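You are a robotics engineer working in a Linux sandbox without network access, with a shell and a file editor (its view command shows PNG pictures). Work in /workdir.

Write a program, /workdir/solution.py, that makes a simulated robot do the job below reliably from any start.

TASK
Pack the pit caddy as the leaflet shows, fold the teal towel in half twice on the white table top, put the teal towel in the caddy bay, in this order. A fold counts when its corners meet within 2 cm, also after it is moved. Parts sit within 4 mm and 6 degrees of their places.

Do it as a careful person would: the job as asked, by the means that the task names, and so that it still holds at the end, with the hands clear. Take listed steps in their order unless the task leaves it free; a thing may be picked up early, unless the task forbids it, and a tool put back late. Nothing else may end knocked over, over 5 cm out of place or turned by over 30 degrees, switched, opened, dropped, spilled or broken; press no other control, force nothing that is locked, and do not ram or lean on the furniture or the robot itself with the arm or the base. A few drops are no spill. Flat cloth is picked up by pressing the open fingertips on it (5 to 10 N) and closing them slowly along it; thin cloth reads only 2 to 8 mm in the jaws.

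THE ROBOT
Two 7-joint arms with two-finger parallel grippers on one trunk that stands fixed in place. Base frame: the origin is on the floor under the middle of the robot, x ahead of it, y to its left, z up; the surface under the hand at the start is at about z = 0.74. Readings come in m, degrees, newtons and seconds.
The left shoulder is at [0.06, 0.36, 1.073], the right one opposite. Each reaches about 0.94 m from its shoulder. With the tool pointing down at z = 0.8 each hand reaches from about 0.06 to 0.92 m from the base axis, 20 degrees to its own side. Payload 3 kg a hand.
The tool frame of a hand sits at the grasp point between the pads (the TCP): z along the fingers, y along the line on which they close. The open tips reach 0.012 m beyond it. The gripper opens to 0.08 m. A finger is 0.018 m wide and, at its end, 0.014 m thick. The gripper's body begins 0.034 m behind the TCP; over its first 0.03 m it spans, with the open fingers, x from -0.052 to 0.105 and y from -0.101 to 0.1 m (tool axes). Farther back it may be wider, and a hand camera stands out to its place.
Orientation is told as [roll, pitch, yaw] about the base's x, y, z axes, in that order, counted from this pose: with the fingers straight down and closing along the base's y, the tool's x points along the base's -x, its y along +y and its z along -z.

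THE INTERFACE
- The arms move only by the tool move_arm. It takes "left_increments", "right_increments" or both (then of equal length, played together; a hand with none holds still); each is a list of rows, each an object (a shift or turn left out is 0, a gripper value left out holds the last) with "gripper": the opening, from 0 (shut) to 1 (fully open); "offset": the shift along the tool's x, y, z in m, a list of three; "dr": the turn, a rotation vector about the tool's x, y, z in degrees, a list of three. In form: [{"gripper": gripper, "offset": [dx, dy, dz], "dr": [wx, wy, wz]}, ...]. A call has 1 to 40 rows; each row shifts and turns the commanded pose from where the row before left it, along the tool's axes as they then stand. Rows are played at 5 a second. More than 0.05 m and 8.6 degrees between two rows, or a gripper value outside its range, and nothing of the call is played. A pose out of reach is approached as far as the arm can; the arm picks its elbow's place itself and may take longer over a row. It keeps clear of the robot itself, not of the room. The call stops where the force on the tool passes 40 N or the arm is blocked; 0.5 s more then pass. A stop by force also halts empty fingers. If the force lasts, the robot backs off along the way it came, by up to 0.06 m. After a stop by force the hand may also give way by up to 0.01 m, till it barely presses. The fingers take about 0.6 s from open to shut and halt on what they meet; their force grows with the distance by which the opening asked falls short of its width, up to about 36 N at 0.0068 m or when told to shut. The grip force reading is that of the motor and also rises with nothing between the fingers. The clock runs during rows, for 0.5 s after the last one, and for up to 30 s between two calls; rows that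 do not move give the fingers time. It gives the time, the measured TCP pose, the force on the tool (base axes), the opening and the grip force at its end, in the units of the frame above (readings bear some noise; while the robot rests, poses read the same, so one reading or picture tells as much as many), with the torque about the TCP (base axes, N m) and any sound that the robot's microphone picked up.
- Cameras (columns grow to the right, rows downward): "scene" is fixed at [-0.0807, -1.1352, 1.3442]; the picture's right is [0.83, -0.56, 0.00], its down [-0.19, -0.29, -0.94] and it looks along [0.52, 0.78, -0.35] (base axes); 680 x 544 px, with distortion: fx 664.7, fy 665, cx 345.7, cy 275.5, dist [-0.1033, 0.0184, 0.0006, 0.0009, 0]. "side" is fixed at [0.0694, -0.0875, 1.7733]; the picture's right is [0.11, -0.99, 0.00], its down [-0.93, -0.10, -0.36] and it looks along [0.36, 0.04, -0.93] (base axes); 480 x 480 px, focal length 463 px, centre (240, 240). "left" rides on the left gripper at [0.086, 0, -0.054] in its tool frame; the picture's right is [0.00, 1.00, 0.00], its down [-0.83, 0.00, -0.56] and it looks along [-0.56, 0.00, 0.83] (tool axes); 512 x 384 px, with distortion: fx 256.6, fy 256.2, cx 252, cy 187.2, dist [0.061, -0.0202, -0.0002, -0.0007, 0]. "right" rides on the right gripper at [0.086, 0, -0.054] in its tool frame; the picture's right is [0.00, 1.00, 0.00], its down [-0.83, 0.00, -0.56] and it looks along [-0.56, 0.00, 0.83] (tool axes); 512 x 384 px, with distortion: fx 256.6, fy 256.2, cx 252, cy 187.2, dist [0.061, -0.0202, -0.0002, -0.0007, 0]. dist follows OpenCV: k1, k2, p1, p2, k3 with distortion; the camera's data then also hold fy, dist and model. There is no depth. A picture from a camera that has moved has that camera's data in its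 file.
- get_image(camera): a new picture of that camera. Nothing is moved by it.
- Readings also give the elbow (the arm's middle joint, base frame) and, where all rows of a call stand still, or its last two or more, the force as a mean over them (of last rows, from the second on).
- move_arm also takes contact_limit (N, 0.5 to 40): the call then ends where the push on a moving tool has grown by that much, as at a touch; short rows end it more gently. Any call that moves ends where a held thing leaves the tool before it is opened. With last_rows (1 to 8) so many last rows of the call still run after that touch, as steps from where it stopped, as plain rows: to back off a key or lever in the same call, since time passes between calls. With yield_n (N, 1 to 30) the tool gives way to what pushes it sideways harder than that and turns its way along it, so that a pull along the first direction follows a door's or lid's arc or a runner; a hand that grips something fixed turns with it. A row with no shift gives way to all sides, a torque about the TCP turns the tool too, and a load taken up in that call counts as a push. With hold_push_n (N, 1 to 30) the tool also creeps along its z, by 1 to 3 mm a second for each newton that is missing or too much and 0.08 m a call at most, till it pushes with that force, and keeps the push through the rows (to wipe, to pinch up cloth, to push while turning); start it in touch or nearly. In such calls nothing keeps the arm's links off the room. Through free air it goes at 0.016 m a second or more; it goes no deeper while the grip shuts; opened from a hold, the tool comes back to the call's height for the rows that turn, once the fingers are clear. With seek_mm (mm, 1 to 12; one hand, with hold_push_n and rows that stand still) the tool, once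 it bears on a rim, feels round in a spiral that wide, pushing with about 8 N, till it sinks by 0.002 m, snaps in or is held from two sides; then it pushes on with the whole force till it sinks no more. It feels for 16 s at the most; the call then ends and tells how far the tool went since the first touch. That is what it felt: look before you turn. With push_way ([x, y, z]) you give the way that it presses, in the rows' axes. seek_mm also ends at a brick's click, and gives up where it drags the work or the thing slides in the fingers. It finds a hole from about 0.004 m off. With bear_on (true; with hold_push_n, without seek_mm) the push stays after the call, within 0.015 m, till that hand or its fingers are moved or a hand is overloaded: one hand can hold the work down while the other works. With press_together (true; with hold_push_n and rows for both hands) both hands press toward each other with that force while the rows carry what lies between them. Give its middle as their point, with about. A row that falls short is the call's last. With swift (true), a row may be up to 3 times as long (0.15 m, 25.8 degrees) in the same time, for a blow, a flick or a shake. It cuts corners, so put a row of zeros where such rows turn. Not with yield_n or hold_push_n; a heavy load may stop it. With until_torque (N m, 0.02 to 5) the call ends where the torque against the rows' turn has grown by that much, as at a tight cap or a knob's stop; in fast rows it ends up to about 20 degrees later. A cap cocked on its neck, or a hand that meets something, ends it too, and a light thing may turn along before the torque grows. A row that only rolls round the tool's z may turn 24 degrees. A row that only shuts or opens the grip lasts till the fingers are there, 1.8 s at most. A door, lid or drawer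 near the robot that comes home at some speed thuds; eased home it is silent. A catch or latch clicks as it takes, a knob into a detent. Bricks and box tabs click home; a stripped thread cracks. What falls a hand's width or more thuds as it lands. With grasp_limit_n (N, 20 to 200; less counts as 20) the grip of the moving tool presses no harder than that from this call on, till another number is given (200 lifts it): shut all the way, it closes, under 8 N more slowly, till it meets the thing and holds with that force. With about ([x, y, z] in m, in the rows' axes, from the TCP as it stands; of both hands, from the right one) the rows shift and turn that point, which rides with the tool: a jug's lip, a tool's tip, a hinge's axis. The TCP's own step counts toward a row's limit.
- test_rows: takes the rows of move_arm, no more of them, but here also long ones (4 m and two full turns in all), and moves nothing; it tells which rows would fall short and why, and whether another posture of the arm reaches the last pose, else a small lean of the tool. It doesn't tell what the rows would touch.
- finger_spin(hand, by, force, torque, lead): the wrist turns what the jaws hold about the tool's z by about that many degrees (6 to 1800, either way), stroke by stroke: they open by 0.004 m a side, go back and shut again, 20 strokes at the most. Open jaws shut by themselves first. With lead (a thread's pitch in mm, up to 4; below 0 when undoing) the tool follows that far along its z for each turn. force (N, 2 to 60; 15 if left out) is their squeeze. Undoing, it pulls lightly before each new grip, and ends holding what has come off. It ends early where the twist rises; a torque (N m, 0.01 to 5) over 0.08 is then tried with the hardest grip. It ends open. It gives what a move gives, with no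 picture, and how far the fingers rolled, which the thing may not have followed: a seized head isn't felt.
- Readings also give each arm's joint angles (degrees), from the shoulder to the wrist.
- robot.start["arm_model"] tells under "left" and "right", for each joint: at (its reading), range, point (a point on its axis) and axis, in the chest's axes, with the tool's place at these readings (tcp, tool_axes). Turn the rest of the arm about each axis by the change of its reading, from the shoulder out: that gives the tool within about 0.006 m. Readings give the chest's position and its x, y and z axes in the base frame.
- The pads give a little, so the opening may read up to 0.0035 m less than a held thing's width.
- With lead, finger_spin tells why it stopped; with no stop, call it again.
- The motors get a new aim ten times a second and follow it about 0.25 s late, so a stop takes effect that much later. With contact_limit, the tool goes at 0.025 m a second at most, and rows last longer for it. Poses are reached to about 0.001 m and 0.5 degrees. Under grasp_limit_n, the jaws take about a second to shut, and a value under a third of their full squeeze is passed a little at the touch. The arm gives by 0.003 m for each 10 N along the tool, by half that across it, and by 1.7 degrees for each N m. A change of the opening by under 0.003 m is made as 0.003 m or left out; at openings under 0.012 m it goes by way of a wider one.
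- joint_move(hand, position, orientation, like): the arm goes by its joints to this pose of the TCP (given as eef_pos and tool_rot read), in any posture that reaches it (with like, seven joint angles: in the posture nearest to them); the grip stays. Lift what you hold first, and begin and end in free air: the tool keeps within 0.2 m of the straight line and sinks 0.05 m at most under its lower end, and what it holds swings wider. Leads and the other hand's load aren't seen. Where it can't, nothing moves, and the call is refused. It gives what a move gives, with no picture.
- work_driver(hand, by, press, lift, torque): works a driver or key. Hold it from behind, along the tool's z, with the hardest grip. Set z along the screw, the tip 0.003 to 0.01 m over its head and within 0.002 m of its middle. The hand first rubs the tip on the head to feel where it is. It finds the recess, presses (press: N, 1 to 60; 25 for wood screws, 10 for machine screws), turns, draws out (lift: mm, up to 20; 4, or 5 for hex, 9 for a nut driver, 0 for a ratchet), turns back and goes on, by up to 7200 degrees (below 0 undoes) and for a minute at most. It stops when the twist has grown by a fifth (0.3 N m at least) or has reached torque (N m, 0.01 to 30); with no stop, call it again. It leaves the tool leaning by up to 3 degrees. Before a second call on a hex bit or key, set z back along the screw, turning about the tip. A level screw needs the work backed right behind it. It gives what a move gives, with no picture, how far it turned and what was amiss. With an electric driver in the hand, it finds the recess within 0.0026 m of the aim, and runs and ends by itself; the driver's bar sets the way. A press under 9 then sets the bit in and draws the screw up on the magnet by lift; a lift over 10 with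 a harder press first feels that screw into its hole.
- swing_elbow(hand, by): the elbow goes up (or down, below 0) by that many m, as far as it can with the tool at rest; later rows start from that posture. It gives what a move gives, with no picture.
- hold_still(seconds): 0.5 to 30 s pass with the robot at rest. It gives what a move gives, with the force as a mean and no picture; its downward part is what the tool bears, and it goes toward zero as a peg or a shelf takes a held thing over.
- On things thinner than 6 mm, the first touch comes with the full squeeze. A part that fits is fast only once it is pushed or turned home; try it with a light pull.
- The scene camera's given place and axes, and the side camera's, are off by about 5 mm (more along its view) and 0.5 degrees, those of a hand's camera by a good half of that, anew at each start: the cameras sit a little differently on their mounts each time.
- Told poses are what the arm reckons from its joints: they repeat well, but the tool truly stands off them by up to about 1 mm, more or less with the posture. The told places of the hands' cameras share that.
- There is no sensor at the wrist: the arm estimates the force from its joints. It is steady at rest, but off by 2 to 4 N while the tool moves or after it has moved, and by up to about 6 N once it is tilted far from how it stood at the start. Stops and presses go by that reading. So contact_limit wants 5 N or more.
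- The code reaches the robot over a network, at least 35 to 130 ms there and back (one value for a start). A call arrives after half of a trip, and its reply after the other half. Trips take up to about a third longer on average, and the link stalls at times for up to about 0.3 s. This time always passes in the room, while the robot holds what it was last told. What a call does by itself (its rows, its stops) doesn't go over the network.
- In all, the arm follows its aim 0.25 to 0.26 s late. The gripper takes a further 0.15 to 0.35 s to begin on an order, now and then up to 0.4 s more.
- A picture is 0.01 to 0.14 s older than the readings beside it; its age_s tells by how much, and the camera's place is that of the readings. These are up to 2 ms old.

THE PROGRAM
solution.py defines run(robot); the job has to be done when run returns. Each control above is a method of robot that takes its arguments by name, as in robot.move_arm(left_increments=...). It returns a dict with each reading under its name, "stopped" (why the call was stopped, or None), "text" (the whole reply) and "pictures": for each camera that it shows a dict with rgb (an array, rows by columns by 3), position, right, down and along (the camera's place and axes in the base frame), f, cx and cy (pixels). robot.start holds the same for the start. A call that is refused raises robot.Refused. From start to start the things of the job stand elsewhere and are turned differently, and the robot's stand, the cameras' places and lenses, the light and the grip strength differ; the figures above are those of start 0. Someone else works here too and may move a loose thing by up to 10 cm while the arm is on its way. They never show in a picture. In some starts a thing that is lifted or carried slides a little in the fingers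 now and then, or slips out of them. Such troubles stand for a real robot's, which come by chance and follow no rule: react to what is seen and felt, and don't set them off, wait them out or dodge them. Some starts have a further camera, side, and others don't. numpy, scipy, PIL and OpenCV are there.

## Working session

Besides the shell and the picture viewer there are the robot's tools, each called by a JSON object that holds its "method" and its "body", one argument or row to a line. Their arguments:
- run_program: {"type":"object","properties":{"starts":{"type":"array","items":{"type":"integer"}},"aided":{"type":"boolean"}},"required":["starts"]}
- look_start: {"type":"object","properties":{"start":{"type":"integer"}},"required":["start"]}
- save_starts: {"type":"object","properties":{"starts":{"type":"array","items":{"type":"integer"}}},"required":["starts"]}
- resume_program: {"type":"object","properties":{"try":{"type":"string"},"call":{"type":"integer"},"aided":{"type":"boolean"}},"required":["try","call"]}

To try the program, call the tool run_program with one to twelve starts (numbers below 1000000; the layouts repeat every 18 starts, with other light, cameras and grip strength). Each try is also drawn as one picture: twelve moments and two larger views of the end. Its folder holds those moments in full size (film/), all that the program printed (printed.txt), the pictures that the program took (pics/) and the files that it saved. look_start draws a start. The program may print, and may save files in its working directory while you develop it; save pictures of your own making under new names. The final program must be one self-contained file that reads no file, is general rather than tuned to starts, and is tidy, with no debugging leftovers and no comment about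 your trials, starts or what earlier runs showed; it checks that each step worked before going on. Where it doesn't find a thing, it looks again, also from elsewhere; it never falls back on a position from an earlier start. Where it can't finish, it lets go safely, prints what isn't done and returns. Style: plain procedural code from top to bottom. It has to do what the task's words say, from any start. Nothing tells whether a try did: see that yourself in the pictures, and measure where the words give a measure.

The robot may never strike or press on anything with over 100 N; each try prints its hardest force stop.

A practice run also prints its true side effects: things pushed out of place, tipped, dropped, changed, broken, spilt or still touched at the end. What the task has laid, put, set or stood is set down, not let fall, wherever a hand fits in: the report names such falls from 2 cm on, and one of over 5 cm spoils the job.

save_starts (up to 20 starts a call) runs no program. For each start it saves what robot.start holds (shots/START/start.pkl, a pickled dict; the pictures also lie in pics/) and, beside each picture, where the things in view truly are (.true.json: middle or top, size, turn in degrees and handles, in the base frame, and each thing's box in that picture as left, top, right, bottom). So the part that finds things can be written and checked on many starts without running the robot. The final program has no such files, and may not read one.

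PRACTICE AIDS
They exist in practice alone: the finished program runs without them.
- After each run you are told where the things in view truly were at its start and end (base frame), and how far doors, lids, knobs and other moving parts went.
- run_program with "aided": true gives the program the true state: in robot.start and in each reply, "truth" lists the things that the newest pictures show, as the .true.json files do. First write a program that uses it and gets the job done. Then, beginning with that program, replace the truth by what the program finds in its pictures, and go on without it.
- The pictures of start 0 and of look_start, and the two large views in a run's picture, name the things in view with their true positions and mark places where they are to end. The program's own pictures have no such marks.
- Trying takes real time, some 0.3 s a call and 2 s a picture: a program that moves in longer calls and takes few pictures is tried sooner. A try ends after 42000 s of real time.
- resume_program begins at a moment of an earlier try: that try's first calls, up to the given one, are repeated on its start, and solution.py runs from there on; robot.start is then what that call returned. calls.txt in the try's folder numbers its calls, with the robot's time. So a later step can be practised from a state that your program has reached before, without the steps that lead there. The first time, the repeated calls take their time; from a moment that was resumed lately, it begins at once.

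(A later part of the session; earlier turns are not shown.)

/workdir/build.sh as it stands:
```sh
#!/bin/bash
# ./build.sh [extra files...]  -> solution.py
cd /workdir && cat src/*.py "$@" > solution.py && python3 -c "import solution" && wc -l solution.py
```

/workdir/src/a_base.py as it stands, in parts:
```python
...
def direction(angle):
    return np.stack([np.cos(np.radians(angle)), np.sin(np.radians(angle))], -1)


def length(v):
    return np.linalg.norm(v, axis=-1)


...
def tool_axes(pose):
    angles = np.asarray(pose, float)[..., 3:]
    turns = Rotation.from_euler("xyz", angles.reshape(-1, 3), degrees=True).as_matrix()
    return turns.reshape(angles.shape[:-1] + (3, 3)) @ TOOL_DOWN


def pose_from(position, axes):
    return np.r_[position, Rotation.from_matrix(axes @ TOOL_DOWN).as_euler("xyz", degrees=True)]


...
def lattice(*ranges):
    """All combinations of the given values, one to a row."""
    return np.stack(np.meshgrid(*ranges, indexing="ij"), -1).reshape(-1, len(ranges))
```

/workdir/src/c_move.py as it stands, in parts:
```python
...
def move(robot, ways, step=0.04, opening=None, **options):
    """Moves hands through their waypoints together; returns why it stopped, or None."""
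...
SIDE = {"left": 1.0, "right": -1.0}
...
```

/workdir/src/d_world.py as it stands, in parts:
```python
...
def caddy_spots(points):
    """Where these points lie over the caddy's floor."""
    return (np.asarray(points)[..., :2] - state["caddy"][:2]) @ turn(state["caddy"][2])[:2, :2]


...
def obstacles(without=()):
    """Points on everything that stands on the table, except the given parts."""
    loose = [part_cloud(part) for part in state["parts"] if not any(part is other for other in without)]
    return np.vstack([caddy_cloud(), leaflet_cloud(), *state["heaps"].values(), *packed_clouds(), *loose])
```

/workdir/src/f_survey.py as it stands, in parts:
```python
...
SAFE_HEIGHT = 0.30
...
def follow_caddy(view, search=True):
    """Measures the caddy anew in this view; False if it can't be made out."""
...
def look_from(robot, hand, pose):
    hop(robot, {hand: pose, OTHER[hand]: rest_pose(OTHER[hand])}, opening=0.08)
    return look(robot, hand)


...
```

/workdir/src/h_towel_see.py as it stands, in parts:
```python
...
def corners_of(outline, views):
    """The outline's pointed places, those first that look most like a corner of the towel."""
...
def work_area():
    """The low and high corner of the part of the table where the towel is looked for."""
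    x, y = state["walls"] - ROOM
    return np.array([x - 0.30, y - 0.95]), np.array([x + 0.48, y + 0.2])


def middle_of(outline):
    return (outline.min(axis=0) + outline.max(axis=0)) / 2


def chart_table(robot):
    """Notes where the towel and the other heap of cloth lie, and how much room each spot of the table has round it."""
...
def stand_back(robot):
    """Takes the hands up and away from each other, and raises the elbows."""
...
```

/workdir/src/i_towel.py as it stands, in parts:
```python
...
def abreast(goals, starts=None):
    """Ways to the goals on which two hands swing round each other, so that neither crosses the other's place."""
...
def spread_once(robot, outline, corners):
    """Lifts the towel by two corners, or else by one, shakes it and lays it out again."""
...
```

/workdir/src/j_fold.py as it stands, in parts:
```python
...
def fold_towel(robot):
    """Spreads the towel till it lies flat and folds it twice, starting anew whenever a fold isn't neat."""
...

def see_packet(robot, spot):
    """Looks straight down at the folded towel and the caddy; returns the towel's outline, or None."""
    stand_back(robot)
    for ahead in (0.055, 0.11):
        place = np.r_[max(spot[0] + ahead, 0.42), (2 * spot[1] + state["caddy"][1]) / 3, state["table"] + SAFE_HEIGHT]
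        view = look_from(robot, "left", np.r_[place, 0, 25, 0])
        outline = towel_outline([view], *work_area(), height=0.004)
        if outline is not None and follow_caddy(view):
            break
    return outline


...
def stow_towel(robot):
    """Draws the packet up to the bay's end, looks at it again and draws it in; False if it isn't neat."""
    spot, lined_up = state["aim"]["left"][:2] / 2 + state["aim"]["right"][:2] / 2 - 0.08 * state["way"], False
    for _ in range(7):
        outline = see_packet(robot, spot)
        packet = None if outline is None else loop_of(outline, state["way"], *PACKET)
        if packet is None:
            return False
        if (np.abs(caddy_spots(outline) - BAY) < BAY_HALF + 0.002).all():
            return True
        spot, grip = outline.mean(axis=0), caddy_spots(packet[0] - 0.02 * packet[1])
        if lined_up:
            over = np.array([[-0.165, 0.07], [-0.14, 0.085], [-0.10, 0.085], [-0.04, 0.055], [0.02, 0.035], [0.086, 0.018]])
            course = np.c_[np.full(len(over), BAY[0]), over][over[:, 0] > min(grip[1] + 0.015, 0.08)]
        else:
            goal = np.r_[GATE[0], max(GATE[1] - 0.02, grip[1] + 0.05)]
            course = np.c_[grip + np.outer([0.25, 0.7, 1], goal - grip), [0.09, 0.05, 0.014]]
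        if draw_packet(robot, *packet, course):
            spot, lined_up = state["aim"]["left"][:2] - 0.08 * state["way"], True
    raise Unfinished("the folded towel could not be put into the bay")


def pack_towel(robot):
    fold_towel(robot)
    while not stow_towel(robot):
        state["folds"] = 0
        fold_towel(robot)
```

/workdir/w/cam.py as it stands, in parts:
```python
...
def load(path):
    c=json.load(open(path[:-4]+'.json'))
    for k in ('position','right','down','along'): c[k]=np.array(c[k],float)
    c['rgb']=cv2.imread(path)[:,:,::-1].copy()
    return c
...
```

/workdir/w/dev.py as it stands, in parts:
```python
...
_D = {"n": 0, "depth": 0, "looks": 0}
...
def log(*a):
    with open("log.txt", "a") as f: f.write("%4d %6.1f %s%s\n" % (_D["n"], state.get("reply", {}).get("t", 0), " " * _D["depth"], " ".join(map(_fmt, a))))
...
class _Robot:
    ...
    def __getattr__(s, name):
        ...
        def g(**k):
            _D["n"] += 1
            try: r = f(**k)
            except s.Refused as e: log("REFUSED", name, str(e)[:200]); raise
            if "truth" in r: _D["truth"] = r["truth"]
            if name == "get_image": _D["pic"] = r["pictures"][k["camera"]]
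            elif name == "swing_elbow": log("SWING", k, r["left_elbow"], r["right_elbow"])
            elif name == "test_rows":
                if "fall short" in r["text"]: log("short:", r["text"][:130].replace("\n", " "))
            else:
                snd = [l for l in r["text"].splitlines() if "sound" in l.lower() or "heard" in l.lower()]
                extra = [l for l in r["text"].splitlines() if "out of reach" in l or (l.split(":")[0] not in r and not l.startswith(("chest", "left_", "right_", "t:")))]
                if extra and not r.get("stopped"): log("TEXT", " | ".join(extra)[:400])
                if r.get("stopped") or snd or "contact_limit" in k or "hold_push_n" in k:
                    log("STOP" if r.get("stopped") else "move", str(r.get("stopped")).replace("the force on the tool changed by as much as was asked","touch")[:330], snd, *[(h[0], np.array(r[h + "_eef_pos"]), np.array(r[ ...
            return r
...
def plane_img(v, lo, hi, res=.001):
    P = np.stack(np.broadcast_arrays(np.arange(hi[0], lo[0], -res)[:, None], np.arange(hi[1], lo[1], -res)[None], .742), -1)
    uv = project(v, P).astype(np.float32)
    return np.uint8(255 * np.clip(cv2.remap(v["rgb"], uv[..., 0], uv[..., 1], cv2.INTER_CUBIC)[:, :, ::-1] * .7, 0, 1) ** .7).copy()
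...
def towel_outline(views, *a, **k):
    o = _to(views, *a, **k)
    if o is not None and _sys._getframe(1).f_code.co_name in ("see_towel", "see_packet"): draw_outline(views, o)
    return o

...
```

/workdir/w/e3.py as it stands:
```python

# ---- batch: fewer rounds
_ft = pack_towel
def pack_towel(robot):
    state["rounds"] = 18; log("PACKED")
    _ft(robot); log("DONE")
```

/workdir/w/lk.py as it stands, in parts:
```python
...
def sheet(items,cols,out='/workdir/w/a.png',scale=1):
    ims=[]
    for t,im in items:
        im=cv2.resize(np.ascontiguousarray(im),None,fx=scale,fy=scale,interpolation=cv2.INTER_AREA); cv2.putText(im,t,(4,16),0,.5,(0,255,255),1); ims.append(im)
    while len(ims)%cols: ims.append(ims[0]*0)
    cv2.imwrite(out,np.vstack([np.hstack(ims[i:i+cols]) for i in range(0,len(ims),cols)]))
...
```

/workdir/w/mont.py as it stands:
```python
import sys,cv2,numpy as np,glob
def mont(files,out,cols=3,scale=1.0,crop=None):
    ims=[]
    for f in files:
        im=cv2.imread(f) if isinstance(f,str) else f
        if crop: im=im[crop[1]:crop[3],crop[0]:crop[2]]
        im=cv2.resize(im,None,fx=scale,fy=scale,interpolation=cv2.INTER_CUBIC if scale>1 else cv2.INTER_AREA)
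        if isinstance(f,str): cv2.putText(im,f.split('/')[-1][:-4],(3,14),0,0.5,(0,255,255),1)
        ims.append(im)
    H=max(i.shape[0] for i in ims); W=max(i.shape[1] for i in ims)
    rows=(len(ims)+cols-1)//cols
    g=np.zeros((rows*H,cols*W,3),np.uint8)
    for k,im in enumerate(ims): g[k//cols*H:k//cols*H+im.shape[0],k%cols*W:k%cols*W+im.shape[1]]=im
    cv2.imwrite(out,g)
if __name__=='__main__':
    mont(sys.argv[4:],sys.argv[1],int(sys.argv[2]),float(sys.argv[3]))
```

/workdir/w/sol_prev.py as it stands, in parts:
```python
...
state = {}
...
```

```bash
cd /workdir && python3 - <<'E'
import re
p='src/j_fold.py'; s=open(p).read()
s=s.replace('''def see_packet(robot, spot):
    """Looks straight down at the folded towel and the caddy; returns the towel's outline, or None."""
    stand_back(robot)
    for ahead in (0.055, 0.11):
        place = np.r_[max(spot[0] + ahead, 0.42), (2 * spot[1] + state["caddy"][1]) / 3, state["table"] + SAFE_HEIGHT]
        view = look_from(robot, "left", np.r_[place, 0, 25, 0])
        outline = towel_outline([view], *work_area(), height=0.004)
        if outline is not None and follow_caddy(view):
            break
    return outline
''','''def see_packet(robot):
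    """Looks straight down at the folded towel and the caddy; returns the towel's outline, or None."""
    stand_back(robot)
    x, y = state["towel"]
    for ahead in (0.055, 0.11):
        place = np.r_[max(x + ahead, 0.42), (2 * y + state["caddy"][1]) / 3, state["table"] + SAFE_HEIGHT]
        view = look_from(robot, "left", np.r_[place, 0, 25, 0])
        outline = towel_outline([view], *work_area(), height=0.004)
        if outline is not None and follow_caddy(view):
            state["towel"] = middle_of(outline)
            break
    return outline
''')
s=s.replace('''    spot, lined_up = state["aim"]["left"][:2] / 2 + state["aim"]["right"][:2] / 2 - 0.08 * state["way"], False
''','''    lined_up = False
''')
s=s.replace("outline = see_packet(robot, spot)","outline = see_packet(robot)")
s=s.replace("spot, grip = outline.mean(axis=0), caddy_spots(packet[0] - 0.02 * packet[1])","grip = caddy_spots(packet[0] - 0.02 * packet[1])")
s=s.replace('''            spot, lined_up = state["aim"]["left"][:2] - 0.08 * state["way"], True''','''            state["towel"], lined_up = state["aim"]["left"][:2] - 0.08 * state["way"], True''')
s=s.replace('''def pack_towel(robot):
    fold_towel(robot)''','''def pack_towel(robot):
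    chart_table(robot)
    fold_towel(robot)''')
open(p,'w').write(s)
E
./build.sh w/dev.py w/e3.py; cat w/ds.py w/rounds.py w/picks.py w/lk.py; cat w/t6.py
```

```text
2168 solution.py
# dataset of overview pairs -> w/ds.pkl
from lk import *
import glob,os
out=[]
for d in sorted(sum([glob.glob('/workdir/runs/%s_start*'%r) for r in sys.argv[1:]],[])):
    run=os.path.basename(d); Ls=[L for L in looks(run) if L['by'] in('see_towel','<listcomp>','overview')]
    Ls=[L for L in Ls if 'rounds' in L['state'] and L['state']['rounds']>0]
    last=None
    for a,b in zip(Ls,Ls[1:]):
        if a['hand']=='left' and b['hand']=='right' and b['n']==a['n']+1:
            t=[t for t in (b['truth'] or [])+(a['truth'] or []) if 'towel' in t['name']]
            if not t: continue
            tc=np.array(t[0]['own_corners'])
            if last is not None and np.abs(tc-last).max()<.004: continue
            last=tc
            for L in (a,b): L['truth']=None
            out.append(dict(run=run,n=b['n'],L=[a,b],tc=tc))
pickle.dump(out,open('/workdir/w/ds.pkl','wb')); print(len(out))
import sys,re
for run in sys.argv[1:]:
    txt=open('/workdir/runs/%s/log.txt'%run).read()
    if 'PACKED' in txt: txt=txt[txt.index('PACKED'):]
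    print('==',run)
    cur=''
    for l in txt.splitlines():
        m=re.match(r'\s*(\d+)\s+([\d.]+)\s+(.*)',l)
        if not m: continue
        n,t,r=m.groups()
        if r.startswith('TRUE'):
            if cur: print(cur)
            cur='%4s'%n
        elif r.startswith('plan_pair'): cur+=' P%s'%re.search(r'\[([\d.e-]+)',r).group(1)[:4]
        elif r.startswith('plan_single'): cur+=' S%s%s'%(re.search(r'\[([\d.e-]+)',r).group(1)[:4], 'L' if '{left' in r else 'R')
        elif r.startswith('nip'):
            h=r.split()[1]; w=re.search(h+r':([\d.e-]+)',r[r.index('->'):]).group(1); cur+=' n%s%.1f'%(h[0],float(w)*1000)
        elif r.startswith('take_corner') and '-> 0' in r: cur+=' X'
        elif r.startswith('pull_taut'): cur+=' taut%s'%r.split('->')[1].split()[0][:5]
        elif r.startswith('lay_down'): cur+=' lay' if 'True' in r else ' nolay'; 
        elif r.startswith('> give_up'): cur+=' GIVEUP'
        elif r.startswith('> fold_along'): cur+=' FOLD1'
        elif r.startswith('> fold_across'): cur+=' FOLD2'
        elif r.startswith('> draw_packet'): cur+=' DRAW'
        elif r.startswith('RECT'): cur+=' '+r[:r.index('->')].replace('RECT ','')+('ok' if 'None' not in r else 'bad')
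        elif r.startswith('edge_near') and r.rstrip().endswith('None'): cur+=' noedge'
        elif r.startswith('STOP') and 'touch' not in r: cur+=' [%s]'%r[5:45]
        elif r.startswith('TEXT'): cur+=' <%s>'%r[5:45]
        elif r.startswith('REFUSED'): cur+=' REFUSED'
        elif r.startswith(('DONE','END')): cur+=' '+r[:4]
        elif r.startswith(('fold_along','fold_across')) and 'False' in r: cur+=' cant'
    print(cur)
import sys,re,numpy as np
for run in sys.argv[1:]:
    txt=open('/workdir/runs/%s/log.txt'%run).read()
    if 'PACKED' in txt: txt=txt[txt.index('PACKED'):]
    print('==',run); cur=''
    for l in txt.splitlines():
        m=re.match(r'\s*(\d+)\s+([\d.]+)\s+(.*)',l)
        if not m: continue
        n,t,r=m.groups()
        if r.startswith('TRUE'):
            tc=np.array(re.search(r'\[(.*?)\]',r).group(1).split(),float).reshape(4,3)
            d=np.array(re.findall(r'\[(.*?)\]',r)[1].split(),float)
            if 'lay' in cur: print(cur,'=> sides',(d[:4]*100).round().astype(int))
            cur='%4s'%n
        elif r.startswith('nip') and 'True' in r and 'FOLD' not in cur:
            h=r.split()[1]; p=np.array(re.search(r'\[(.*?)\]',r).group(1).split(),float); w=re.search(h+r':([\d.e-]+)',r[r.index('->'):]).group(1)
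            dd=np.linalg.norm(tc[:,:2]-p[:2],axis=1); o=dd.argsort(); cur+=' %s:c%d@%.0f(%.0f) w%.1f'%(h[0],o[0],dd[o[0]]*100,dd[o[1]]*100,float(w)*1000)
        elif r.startswith('> fold'): cur+=' FOLD'
        elif r.startswith('pull_taut'): cur+=' taut%s'%r.split('->')[1].split()[0][:5]
        elif r.startswith('lay_down') and 'True' in r: cur+=' lay '+re.search(r'\[(.*?)\]',r).group(1)
import sys; sys.path.insert(0,'/workdir')
import pickle, numpy as np, cv2
import solution as S
S.log=lambda *a: None
def looks(run):
    import glob; out=[]
    for name in sorted(glob.glob('/workdir/runs/%s/looks*.pkl'%run)):
        f=open(name,'rb')
        while True:
            try: out.append(pickle.load(f))
            except EOFError: break
    return out
def view(L):
    v=S.make_view({**L['pic'],'rgb':cv2.imdecode(L['png'],1)},L['mount']); v['pose']=L['pose']; v['hidden']=S.finger_mask(v,L['pose'],L['width']); return v
def sheet(items,cols,out='/workdir/w/a.png',scale=1):
    ims=[]
    for t,im in items:
        im=cv2.resize(np.ascontiguousarray(im),None,fx=scale,fy=scale,interpolation=cv2.INTER_AREA); cv2.putText(im,t,(4,16),0,.5,(0,255,255),1); ims.append(im)
    while len(ims)%cols: ims.append(ims[0]*0)
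    cv2.imwrite(out,np.vstack([np.hstack(ims[i:i+cols]) for i in range(0,len(ims),cols)]))
def bgr(L): return cv2.imdecode(L['png'],1)[:,:,::-1]
from lk import *
from solution import *
D=pickle.load(open('ds2.pkl','rb')); items=[]
for k,d in enumerate(D):
    S.state.update(d['L'][1]['state']); vs=[view(L) for L in d['L']]; o=d['o']
    big=wrap(heading(np.roll(o,-20,0)-o)-heading(o-np.roll(o,20,0)))
    for c in corners_of(o):
        dist=length(d['tc'][:,:2]-c['tip']).min()
        P=c['tip']+lattice(span(-.025,.025,.002),span(-.025,.025,.002)); P=np.c_[P,np.full(len(P),.742)]
        T=np.array([sample(layer(v,'teal'),project(v,P)) for v in vs]); mis=np.nan_to_num(np.abs(T[0]-T[1]),nan=.12).mean()
        r,a=lattice(span(.012,.065,.003),span(-25,25,5)).T
        P=c['tip']+r[:,None]*direction(heading(c['inward'])+a); P=np.c_[P,np.full(len(P),.742)]
        B=np.array([np.log(sample(cv2.GaussianBlur(layer(v,'bright'),(0,0),1),project(v,P))) for v in vs]); tex=np.nanmean(np.nanstd(B,axis=1))
        g=np.arange(-.025,.085,.001); w=direction(heading(c['inward'])-45)
        P=c['tip']+g[:,None,None]*w+g[None,:,None]*left_of(w); P=np.dstack([P,np.full(P.shape[:2],.742)])
        v=min(vs,key=lambda v:length(v['at'][:2]-c['tip'])); uv=project(v,P).astype(np.float32)
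        im=np.uint8(255*np.clip(cv2.remap(v['rgb'],uv[...,0],uv[...,1],cv2.INTER_CUBIC)[:,:,::-1]*.8,0,1)**.7).copy()
        cv2.putText(im,'%.2f %.3f'%(mis,tex),(2,104),0,.45,(0,0,255) if dist>.03 else (0,255,0),1)
        q=c['score']*ramp(mis,.2,.06)*ramp(tex,.12,.05)
        items.append((q,'%.2f %.1f %d'%(q,c['score'],big[c['index']]),im,dist,big[c['index']]))
items.sort(key=lambda i:-i[0]); sheet([i[1:3] for i in items[:96]],16)
A=np.array([(i[0],i[3],i[4]) for i in items]); A=A[A[:,0]<.25]
for lo,hi in((-90,50),(50,70),(70,90),(90,110),(110,180)):
    r=A[(A[:,2]>=lo)&(A[:,2]<hi)]; print(lo,hi,len(r),(r[:,1]<.03).mean().round(2))
```

```bash
cd /workdir && cat w/exp.py w/e1.py w/show.sh; ls runs | tail -20
```

```text
# ---------------- experiment harness: resume from a packed state
def _packed_state(robot):
    import glob as _g
    best = None
    for f in sorted(_g.glob("/workdir/ckpt/*.pkl")):
        s = _pk.load(open(f, "rb"))
        if s["_id"] == CKPT: best = s
    state.update(best); state.update(aim={}, folds=0, way=None, rounds=0, parts=[])
    note(robot.start)
    _D["truth"] = robot.start.get("truth")
def towel_truth():
    return [t for t in (_D.get("truth") or []) if "towel" in t["name"]]
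def snap(robot, tag="", cams=("scene", "side")):
    for c in cams:
        try: r = robot.get_image(camera=c)
        except Exception as e: continue
        _D["snaps"] = _D.get("snaps", 0) + 1
        cv2.imwrite("s%02d_%s_%s.png" % (_D["snaps"], tag, c), r["pictures"][c]["rgb"][:, :, ::-1])
    log("SNAP", tag)
def run(robot):
    r = _Robot(robot)
    try:
        _packed_state(r); experiment(r)
    except Exception: log(_tb.format_exc()); print(_tb.format_exc()[-600:])
    _pk.dump({k: x for k, x in state.items() if k not in ("views", "reply")}, open("state.pkl", "wb"))
def tpinch(robot, hand, xy, yaw, opening=0.04, pitch=0, push=7, n=8):
    pose = np.array([xy[0], xy[1], 0.74 + 0.012, 0, pitch, yaw], float)
    hop(robot, {hand: raised(pose, 0.12)}, opening=opening)
    go(robot, hand, raised(pose, 0.012), step=0.03)
    rows = [{}] * 3 + [{"gripper": opening / 0.08 * (1 - (k + 1) / n)} for k in range(n)] + [{}] * 2
    r = robot.move_arm(**{hand + "_increments": rows}, hold_push_n=push, push_way=(tool_axes(pose).T @ -UP).tolist(), grasp_limit_n=200)
    note(r, exact=(hand,))
def hsnap(robot, hand, tag):
    v = look(robot, hand); _D["snaps"] = _D.get("snaps", 0) + 1
    cv2.imwrite("s%02d_%s_%s.png" % (_D["snaps"], tag, hand), v["raw"][:, :, ::-1]); return v
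def own(robot, k=None):
    robot.get_image(camera="side")
    c = np.array(towel_truth()[0]["own_corners"]); return c if k is None else c[k]
def pair(x, z, y0, half, pitch=0):
    return {"left": np.r_[x, y0 + half, z, 0, pitch, -90], "right": np.r_[x, y0 - half, z, 0, pitch, 90]}
def both(robot, poses, **k):
    return move(robot, {h: [p[h] for p in poses] for h in HANDS}, **k)
def top(robot, tag="t", x=0.45, y=-0.24):
    hop(robot, {"left": np.r_[0.44, 0.3, 1.08, 0, 20, 0], "right": np.r_[x + .1, y, 1.12, 0, 34, 0]}, opening=0.08)
    hsnap(robot, "right", tag); snap(robot, tag, ("side",))
def stretch(robot, x, z, y0, h0, hmax=0.24):
    both(robot, [pair(x, z, y0, h0)], step=0.03)
    both(robot, [pair(x, z, y0, hmax)], step=0.005, contact_limit=5)
    return (state["pose"]["left"][1] - state["pose"]["right"][1]) / 2
def edge_pinch(robot, hand, c, other, inside, along=0.018, inward=0.02, w=0.05, **k):
    e = unit((other - c)[:2]); n = np.array([-e[1], e[0]]); n *= np.sign(n @ (inside - c)[:2])
    xy = c[:2] + along * e + inward * n
    tpinch(robot, hand, xy, wrist_yaw(hand, xy, heading(e))[0], w, n=10, **k)
def home(robot):
    for h in HANDS:
        hop(robot, {h: np.r_[0.5, 0.1 if h == "left" else -0.4, 1.05, 0, 0, -30 * SIDE[h]]})
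        note(robot.swing_elbow(hand=h, by=0.2))
def lean(p, deg):
    """fingers lean toward +x by deg"""
    return {h: pose_from(q[:3], turn(0, -deg) @ tool_axes(q)) for h, q in p.items()}
def pinch2(robot, hand, xy, inward, w, roll=0, push=7, n=10, pitch=0, flip=0):
    """inward: unit vector from the edge into the cloth; roll>0 lowers the outer finger"""
    yaw = wrist_yaw(hand, xy, heading(inward) - 90 + flip)[0]
    pose = np.array([xy[0], xy[1], 0.752, 0, pitch, yaw], float)
    ax = np.cross(np.r_[inward, 0], UP)
    pose = pose_from(pose[:3], Rotation.from_rotvec(ax * roll, degrees=True).as_matrix() @ tool_axes(pose)); pose[5] = yaw
    hop(robot, {hand: raised(pose, 0.05)}, opening=w)
    go(robot, hand, raised(pose, 0.008), step=0.02)
    rows = [{}] * 4 + [{"gripper": w / 0.08 * (1 - (k + 1) / n)} for k in range(n)] + [{}] * 2
    note(robot.move_arm(**{hand + "_increments": rows}, hold_push_n=push, push_way=(tool_axes(pose).T @ -UP).tolist(), grasp_limit_n=200), exact=(hand,))
    return pose
def unjam(robot):
    go(robot, "right", state["aim"]["right"] + [0.12, -0.1, 0.1, 0, 0, 0])
    hop(robot, {"left": rest_pose("left")})
    hop(robot, {"right": np.r_[0.55, -0.35, 1.0, 0, 0, 0]}); note(robot.swing_elbow(hand="right", by=0.2))
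def nip_rows(w, slide=0.0, n=10):
    return [{}] * 4 + [{"gripper": w / 0.08 * (1 - (k + 1) / n), "offset": [0, slide / n, 0]} for k in range(n)] + [{}] * 2
def nip_both(robot, poses, w=0.04, push=7):
    hop(robot, {h: raised(p, 0.10) for h, p in poses.items()}, opening=w)
    for h in poses: note(robot.swing_elbow(hand=h, by=0.2))
    move(robot, {h: [raised(p, 0.010)] for h, p in poses.items()}, step=0.03)
    for h, p in poses.items():
        note(robot.move_arm(**{h + "_increments": nip_rows(w)}, hold_push_n=push, push_way=(tool_axes(p).T @ -UP).tolist(), grasp_limit_n=200), exact=(h,))
def report(robot, tag):
    snap(robot, tag, ("side",)); c = np.array(towel_truth()[0]["own_corners"])
    log("DIST", tag, np.array([length(c[i] - c[j]) for i, j in ((0, 1), (1, 2), (2, 3), (3, 0), (0, 2), (1, 3))]))
def press_drag(robot, spots, way, push=4, step=0.008, pitch=-15):
    across = heading(spots["left"] - spots["right"]) - 90
    poses = {h: fingertips_down(spots[h], wrist_yaw(h, spots[h], across - 90 * SIDE[h])[0], pitch) for h in spots}
    stand_back(robot)
    move(robot, approach(poses), opening=0)
    move(robot, {h: [raised(p, 0.03)] for h, p in poses.items()})
    for h in poses: trust_readings(h)
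    move(robot, {h: [raised(p, 0.005)] for h, p in poses.items()})
    n = int(length(way) / step)
    rows = {h + "_increments": [{}] * 5 + [{"offset": (np.r_[way, 0] / n @ tool_axes(p)).tolist()}] * n for h, p in poses.items()}
    note(robot.move_arm(**rows, hold_push_n=push, push_way=(-UP @ tool_axes(poses["left"])).tolist()), exact=HANDS)
    move(robot, {h: [raised(state["aim"][h], 0.05)] for h in poses})
def two_nips(robot, spots, closing=None, pitch=-15):
    across = heading(spots["left"] - spots["right"]) - 90
    poses = {h: fingertips_down(spots[h], wrist_yaw(h, spots[h], across - 90 * SIDE[h])[0], pitch) for h in spots}
    stand_back(robot)
    move(robot, approach(poses), opening=NIP_OPENING)
    return [nip(robot, h, p) for h, p in poses.items()]
def fixed_lay(robot, x, y, lead, spacing, hang, hands=HANDS, head=0.0):
    w = lay_ways(np.array([[x, y, head, lead]]), {h: -15 for h in hands}, spacing, hang)
    lead_in = abreast({h: w[h][0][0] for h in w})
    return lay_down(robot, {h: np.vstack([lead_in[h], w[h][0][1:]]) for h in w})
def quick(robot, tag):
    """side camera plan view with true corners"""
    go_up = {h: [np.r_[0.42, (0.25 if h == "left" else -0.62), 1.05, state["aim"][h][3:]]] for h in HANDS}
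    stand_back(robot); move(robot, go_up)
    v = make_view(robot.get_image(camera="side")["pictures"]["side"]); c = truth_corners(); mid = c[:, :2].mean(0)
    lo, hi, res = mid - .26, mid + .26, .0012; im = plane_img(v, lo, hi, res)
    for k, p in enumerate(c): cv2.circle(im, (int((hi[1] - p[1]) / res), int((hi[0] - p[0]) / res)), 3, (255, 0, 255), 1)
    save_img(tag, im); log("TRUE", tag, c.ravel(), np.array([length(c[i] - c[j]) for i, j in ((0, 1), (1, 2), (2, 3), (3, 0), (0, 2), (1, 3))]).round(3))
    return c[:, :2]
def sweep_lay(robot, hands, way, hang, end=0.012):
    a = {h: state["aim"][h].copy() for h in hands}
    z0 = {h: fingertips_down(a[h][:2], a[h][5], a[h][4])[2] for h in hands}
    course = [(0, hang + 0.02), (0.8 * hang, 0.72 * hang), (1.5 * hang, end + 0.01), (1.5 * hang + 0.02, end)]
    return move(robot, {h: [np.r_[a[h][:2] + way * s, z0[h] + z, a[h][3:]] for s, z in course] for h in hands}, step=0.012)
CKPT = 0
INSIDE = -0.005
def take_ridge(robot, first, loop, outward):
    second = OTHER[first]
    ways = ridge_ways(first, _D["seen"] + (0.005 - INSIDE) * outward, outward)
    nip(robot, first, ways[first][0]); hsnap(robot, second, "nip")
    go(robot, first, ways[first][1], step=0.01); hsnap(robot, second, "lift")
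    for lower in (0.0, 0.012):
        if go(robot, second, *raised(ways[second][1:], -lower), step=0.025, opening=0.08):
            return False
        note(robot.move_arm(**{second + "_increments": [{"gripper": part} for part in (0.7, 0.45, 0.2, 0.0)]}))
        log("ridge", state["width"])
        if has_cloth(second, 4):
            pivot, pose = state["aim"][first], state["aim"][second]
            tilt = Rotation.from_rotvec(np.r_[left_of(outward), 0] * RIDGE_SLOPE, degrees=True).as_matrix()
            level = pose_from(pivot[:3] + tilt @ (pose[:3] - pivot[:3]), tilt @ tool_axes(pose))
            level[5] = pose[5]
            move(robot, {first: [raised(pivot, 0.135)], second: [raised(level, 0.135)]}, step=0.015)
            snap(robot, "hang", ("scene",))
            state["width"][first] = max(state["width"][first], .004)
            return True
        set_jaws(robot, second, 0.08)
    return False
_en = edge_near
def edge_near(*a):
    _D["seen"] = _en(*a); return _D["seen"]
def experiment(robot):
    state.update(way=np.array([-1.0, 0.0]), folds=1, rounds=29)
    fold_towel(robot)
    spot = state["aim"]["left"][:2] / 2 + state["aim"]["right"][:2] / 2 - 0.08 * state["way"]
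    loop_of(see_packet(robot, spot), state["way"], *PACKET)
#!/bin/bash
# show.sh [cols] [scale] [glob]: log + montage of the newest run
d=$(ls -d /workdir/runs/* | tail -1); cd $d; echo $d; cut -c1-${W:-420} log.txt | tail -${N:-40}
python3 /workdir/w/mont.py /workdir/w/a.png ${1:-3} ${2:-0.8} ${3:-s??_*.png}
054_start17
054_start5
054_start6
054_start7
054_start8
054_start9
055_start0
055_start1
055_start11
055_start14
055_start15
055_start16
055_start2
055_start3
055_start4
055_start6
055_start7
055_start9
056_start0
057_start0
```

```bash
cd /workdir/w && cat > t10.py <<'E'
from lk import *
import time
D=pickle.load(open('ds2.pkl','rb'))
class Fake:
    Refused=KeyError
    def __init__(s): s.p={h:S.state['pose'][h].copy() for h in S.HANDS}; s.w={h:.08 for h in S.HANDS}; s.calls=0; s.rows=0
    def rep(s):
        r={'stopped':None,'text':'every row is in reach','t':0}
        for h in S.HANDS: r.update({h+'_eef_pos':s.p[h][:3],h+'_tool_rot':s.p[h][3:],h+'_gripper_width':s.w[h],h+'_elbow':[0,0,1.4]})
        return r
    def move_arm(s,**k):
        s.calls+=1
        for h in S.HANDS:
            rows=k.get(h+'_increments',[]); assert len(rows)<=40
            for r in rows:
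                ax=S.tool_axes(s.p[h]); o=np.array(r.get('offset',[0,0,0])); d=np.array(r.get('dr',[0,0,0.]))
                m=3 if k.get('swift') else 1
                assert S.length(o)<=.05*m and S.length(d)<=8.6*m,(o,d)
                s.p[h]=S.pose_from(s.p[h][:3]+ax@o,ax@S.Rotation.from_rotvec(d,degrees=True).as_matrix())
                if 'gripper' in r: s.w[h]=max(r['gripper']*.08,.0022)
        return s.rep()
    def test_rows(s,**k): return s.rep()
    def swing_elbow(s,**k): return s.rep()
items=[]
pl=S._pl2
for d in D:
    S.state.update(d['L'][1]['state']); S.state['heaps']={}; S.state['dice']=np.random.default_rng(1); S.state['towel']=S.middle_of(d['o'])
    vs=[view(L) for L in d['L']]; o=d['o']; cs=S.corners_of(o,vs)
    R=Fake()
    x, y = np.clip(S.state["towel"], [0.45, -0.4], [0.6, 0.15])
    S.move(R, S.abreast({hand: np.array([x - 0.09 * side, y + 0.145 * side, .74 + 0.36, 0, -3, -90 * side]) for hand, side in S.SIDE.items()}))
    got={}
    def p(*a):
        got['r']=pl(*a); return got['r']
    S.plan_lift=p; gu=[]; S.give_up=lambda r: gu.append(1)
    S.pull_taut=lambda r,w: .3
    t=time.time(); S.spread_once(R,o,cs); picks,poses=got['r']
    dist=[(h[0],int(S.length(d['tc'][:,:2]-c['tip']).argmin()),int(1000*S.length(d['tc'][:,:2]-c['tip']).min())) for h,c in picks.items()]
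    print(d['run'],d['n'],dist,'giveup'*len(gu),R.calls,'%.1fs'%(time.time()-t))
    mid=S.middle_of(o); lo,hi,res=mid-.24,mid+.24,.002; im=S.plane_img(min(vs,key=lambda v:S.length(v['at'][:2]-mid)),lo,hi,res)
    px=lambda p:(int((hi[1]-p[1])/res),int((hi[0]-p[0])/res))
    for q in poses.values():
        for s in(-1,1): cv2.circle(im,px(q[:2]+s*.032*S.direction(q[5]+90)),3,(0,0,255),-1)
    for k,q in enumerate(d['tc']): cv2.putText(im,str(k),px(q),0,.4,(255,0,255),1)
    items.append(('%s/%d'%(d['run'][9:],d['n']),im[:240,:240]))
sheet(items,8)
E
python3 t10.py
```

```text
Traceback (most recent call last):
  File "/workdir/w/t10.py", line 37, in <module>
    t=time.time(); S.spread_once(R,o,cs); picks,poses=got['r']
                   ~~~~~~~~~~~~~^^^^^^^^
  File "/workdir/solution.py", line 2065, in g
    try: r = f(*a, **k)
             ~^^^^^^^^^
  File "/workdir/solution.py", line 1774, in spread_once
    frames, costs = free_frames(headings, [np.sign(hem)] if abs(hem) > 0.5 else [-1, 1], course, max(spacing + 0.05, 0.2))
                    ~~~~~~~~~~~^^^^^^^^^^^^^^^^^^^^^^^^^^^^^^^^^^^^^^^^^^^^^^^^^^^^^^^^^^^^^^^^^^^^^^^^^^^^^^^^^^^^^^^^^^^
  File "/workdir/solution.py", line 1675, in free_frames
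    room = room_at(frames[:, None, :2] + ahead * rim[:, :1] + left_of(ahead) * rim[:, 1:]).min(axis=1)
           ~~~~~~~^^^^^^^^^^^^^^^^^^^^^^^^^^^^^^^^^^^^^^^^^^^^^^^^^^^^^^^^^^^^^^^^^^^^^^^^
  File "/workdir/solution.py", line 1472, in room_at
    return np.nan_to_num(sample(state["room"].T, (spots[..., :2] - work_area()[0]) / 0.01))
                                ~~~~~^^^^^^^^
KeyError: 'room'
```

```bash
cd /workdir/w && sed -i "s/S.state\['heaps'\]={};/st=pickle.load(open('..\/runs\/%s\/state.pkl'%d['run'],'rb')); S.state['heaps']=st['heaps']; S.state['room']=room_for(st);/" t10.py && python3 - <<'E'
s=open('t10.py').read()
s=s.replace("items=[]\npl=","""def room_for(st):
    S.state['heaps']=st['heaps']; (x,y),(low,high)=S.state['walls']-S.ROOM,S.work_area()
    cells=S.lattice(np.arange(low[0],high[0],.01),np.arange(low[1],high[1],.01)); sh=(len(np.arange(low[0],high[0],.01)),-1)
    bare=(cells[:,0]>x-.185).reshape(sh)
    return np.minimum(S.ndimage.distance_transform_edt(bare)*.02,S.cKDTree(S.obstacles()[:,:2]).query(cells)[0].reshape(sh))
items=[]
pl=""")
open('t10.py','w').write(s)
E
python3 t10.py
```

```text
055_start0 293 [('r', 0, 29)]  15 0.1s
055_start0 315 [('r', 0, 28)]  15 0.1s
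055_start0 344 [('l', 0, 12), ('r', 3, 117)]  17 0.1s
055_start0 375 [('l', 0, 13), ('r', 3, 2)]  17 0.1s
055_start0 413 [('l', 0, 3), ('r', 3, 2)]  17 0.1s
055_start0 430 [('l', 0, 5), ('r', 3, 2)]  17 0.1s
055_start0 459 [('r', 3, 3)]  15 0.2s
055_start0 488 [('l', 0, 1), ('r', 3, 1)]  17 0.1s
055_start0 523 [('l', 1, 4), ('r', 2, 3)]  17 0.2s
055_start0 553 [('l', 0, 1), ('r', 3, 2)]  17 0.1s
055_start0 582 [('l', 1, 1), ('r', 2, 1)]  17 0.1s
055_start0 611 [('l', 0, 1), ('r', 3, 2)]  17 0.1s
055_start14 304 [('r', 1, 57)]  15 0.1s
055_start14 323 [('r', 1, 58)]  15 0.1s
055_start14 383 [('l', 0, 12), ('r', 2, 63)]  17 0.1s
055_start14 412 [('l', 1, 2), ('r', 2, 13)]  17 0.1s
055_start14 441 [('l', 1, 2), ('r', 2, 11)]  17 0.1s
055_start14 473 [('l', 3, 0), ('r', 2, 4)]  17 0.1s
055_start14 510 [('l', 0, 4), ('r', 3, 2)]  17 0.1s
055_start14 539 [('l', 0, 2), ('r', 3, 57)]  17 0.3s
055_start14 576 [('l', 1, 15), ('r', 2, 3)]  17 0.2s
055_start14 605 [('l', 0, 5), ('r', 3, 2)]  17 0.1s
055_start16 336 [('r', 1, 7)]  15 0.2s
055_start3 306 [('l', 0, 36)]  15 0.1s
055_start3 330 [('l', 2, 6), ('r', 1, 57)]  17 0.2s
055_start3 359 [('l', 3, 0), ('r', 1, 91)]  17 0.3s
055_start3 376 [('l', 3, 95), ('r', 1, 91)]  17 0.3s
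055_start3 393 [('l', 3, 2), ('r', 1, 86)]  17 0.3s
055_start3 410 [('l', 3, 80), ('r', 1, 89)]  17 0.2s
055_start3 427 [('l', 3, 93)]  15 0.4s
055_start3 444 [('l', 3, 94), ('r', 1, 89)]  17 0.3s
055_start3 461 [('l', 2, 4)]  15 0.5s
055_start3 478 [('l', 2, 4)]  15 0.5s
055_start4 299 [('r', 0, 39)]  15 0.1s
055_start4 321 [('l', 0, 26), ('r', 3, 60)]  17 0.2s
055_start4 350 [('l', 0, 7), ('r', 1, 5)]  17 0.1s
055_start4 383 [('l', 2, 10), ('r', 1, 3)]  17 0.1s
055_start4 418 [('r', 0, 16)]  15 0.2s
055_start4 445 [('l', 3, 3), ('r', 1, 91)]  17 0.2s
055_start4 477 [('l', 1, 3), ('r', 3, 36)]  17 0.1s
055_start4 506 [('l', 0, 1), ('r', 2, 2)]  17 0.2s
055_start4 535 [('l', 0, 3), ('r', 3, 2)]  17 0.1s
055_start4 564 [('l', 0, 31), ('r', 3, 3)]  17 0.1s
055_start4 593 [('l', 0, 33), ('r', 3, 44)]  17 0.1s
055_start4 622 [('l', 1, 2), ('r', 3, 80)]  17 0.1s
055_start6 332 [('l', 1, 3)]  15 0.2s
```

View /workdir/w/a.png

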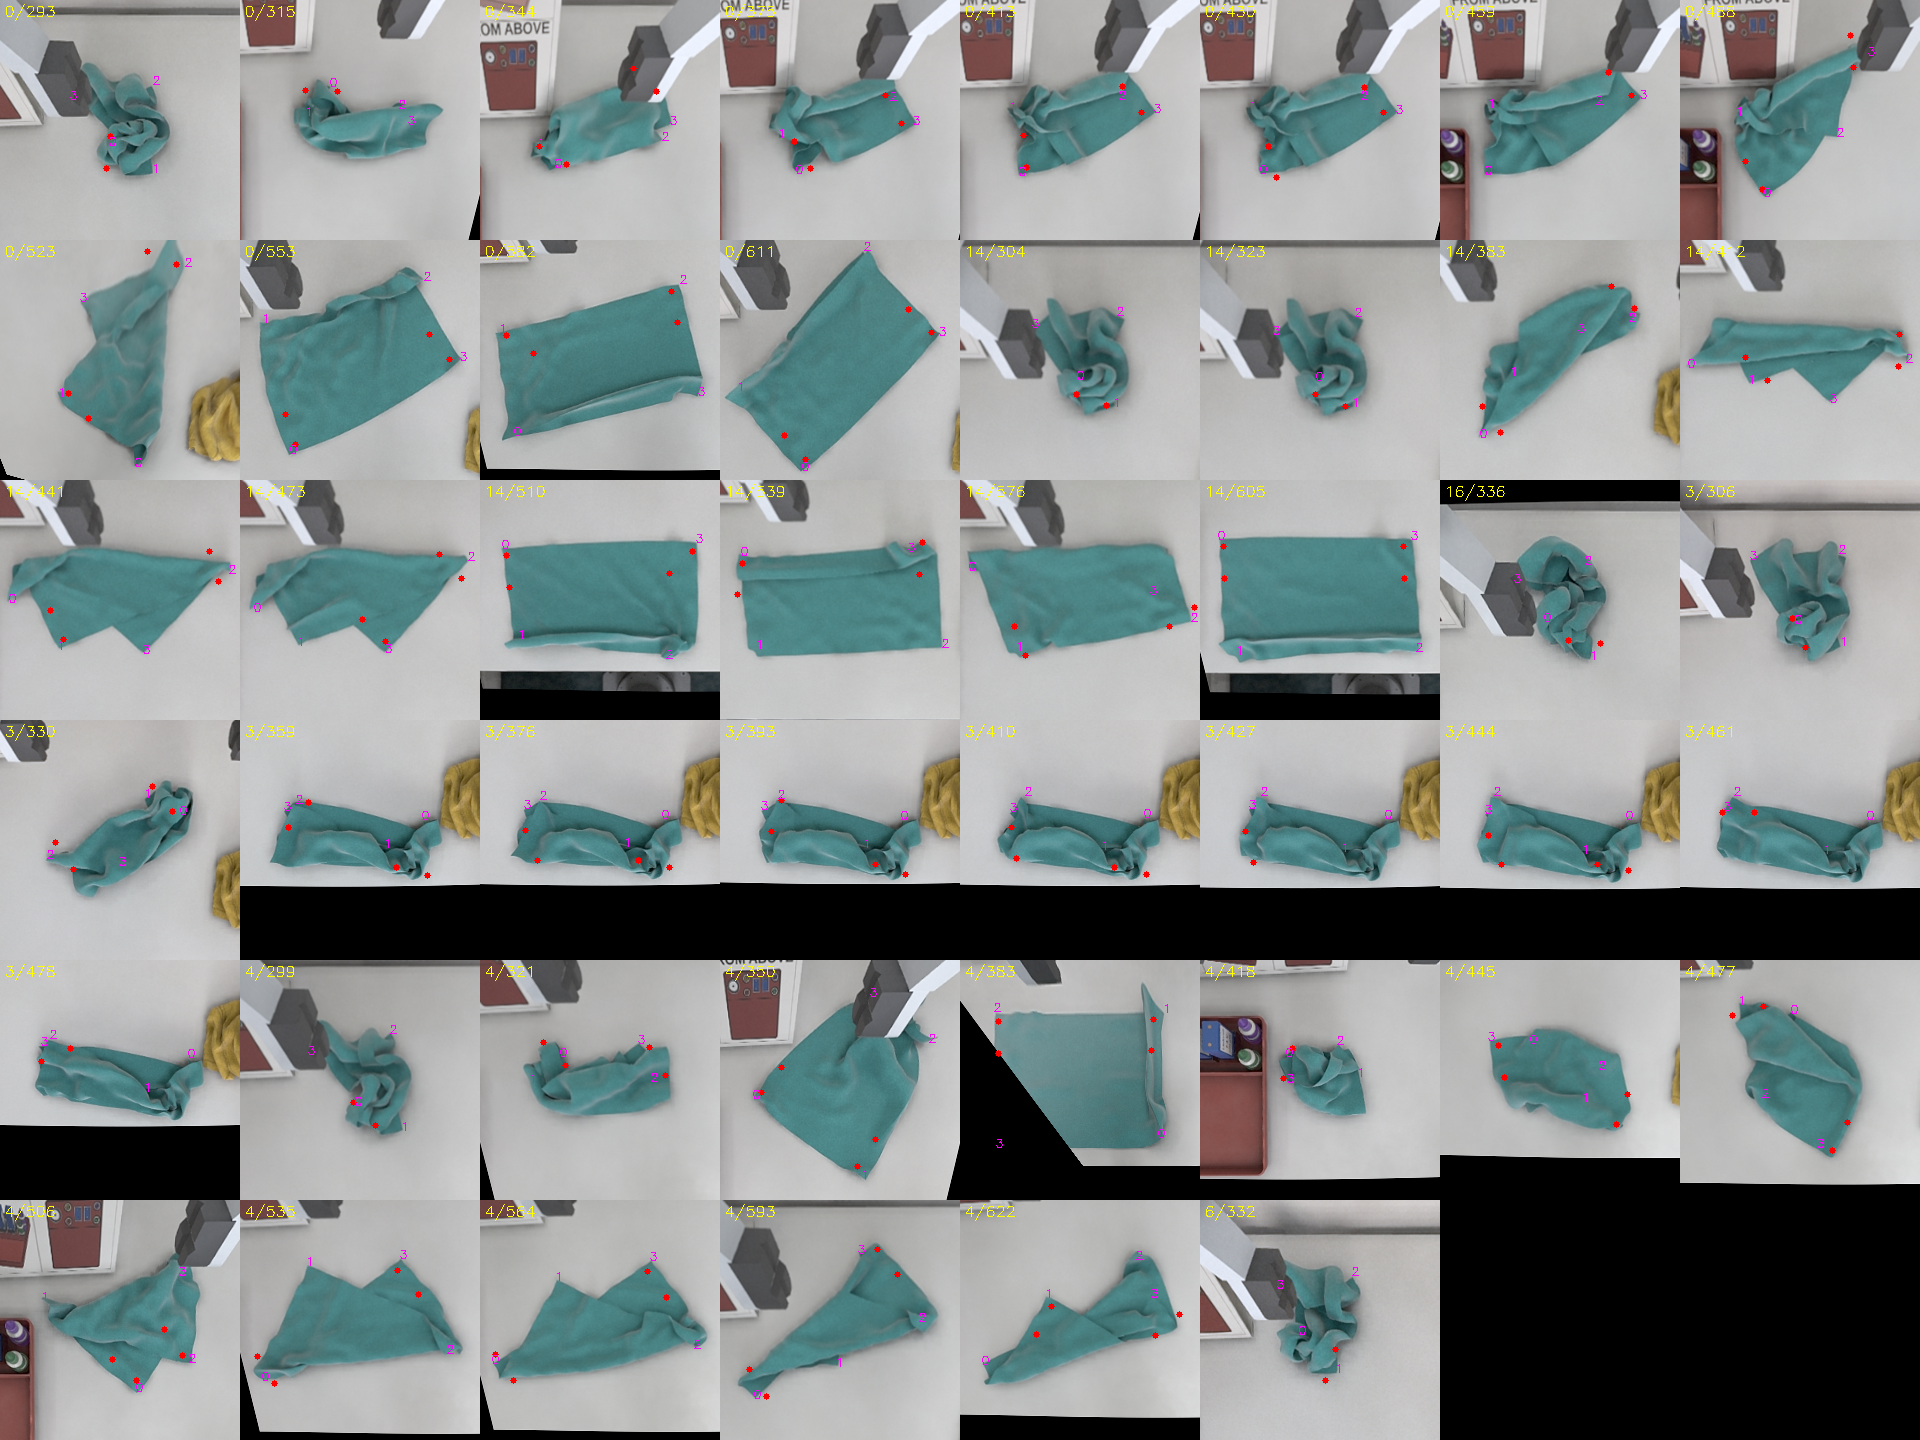

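```bash
cd /workdir && cat >> w/dev.py <<'E'

def scene_snap(robot, tag):
    im = robot.get_image(camera="scene")["pictures"]["scene"]["rgb"][:, :, ::-1]
    cv2.imwrite("h%02d_%s.jpg" % (_D.get("snaps", 0), tag), im)
_mv = move
def move(robot, ways, *a, **k):
    if k.get("swift") and _D.get("shake_snaps"): scene_snap(robot, "a")
    return _mv(robot, ways, *a, **k)
_ho = hang_out
def hang_out(robot, hands):
    r = _ho(robot, hands); log("HANG", r, state["width"])
    if _D.get("shake_snaps"): scene_snap(robot, "b")
    return r
E
cat > w/e3.py <<'E'

# ---- batch: fewer rounds
_ft = pack_towel
def pack_towel(robot):
    state["rounds"] = 18; log("PACKED"); _D["shake_snaps"] = True
    _ft(robot); log("DONE")
E
sed -i "s/elif r.startswith('plan_pair').*/elif r.startswith('plan_lift'): cur+=' P'+''.join(re.findall(r'(l|r)(?:eft|ight):.tip',r))+'('+','.join(x[:4] for x in re.findall(r'score:([\\\\d.]+)',r))+')'/; /plan_single/d" w/rounds.py
./build.sh w/dev.py w/e3.py; grep -n plan_lift w/rounds.py
```

```text
2181 solution.py
14:        elif r.startswith('plan_lift'): cur+=' P'+''.join(re.findall(r'(l|r)(?:eft|ight):.tip',r))+'('+','.join(x[:4] for x in re.findall(r'score:([\d.]+)',r))+')'
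```

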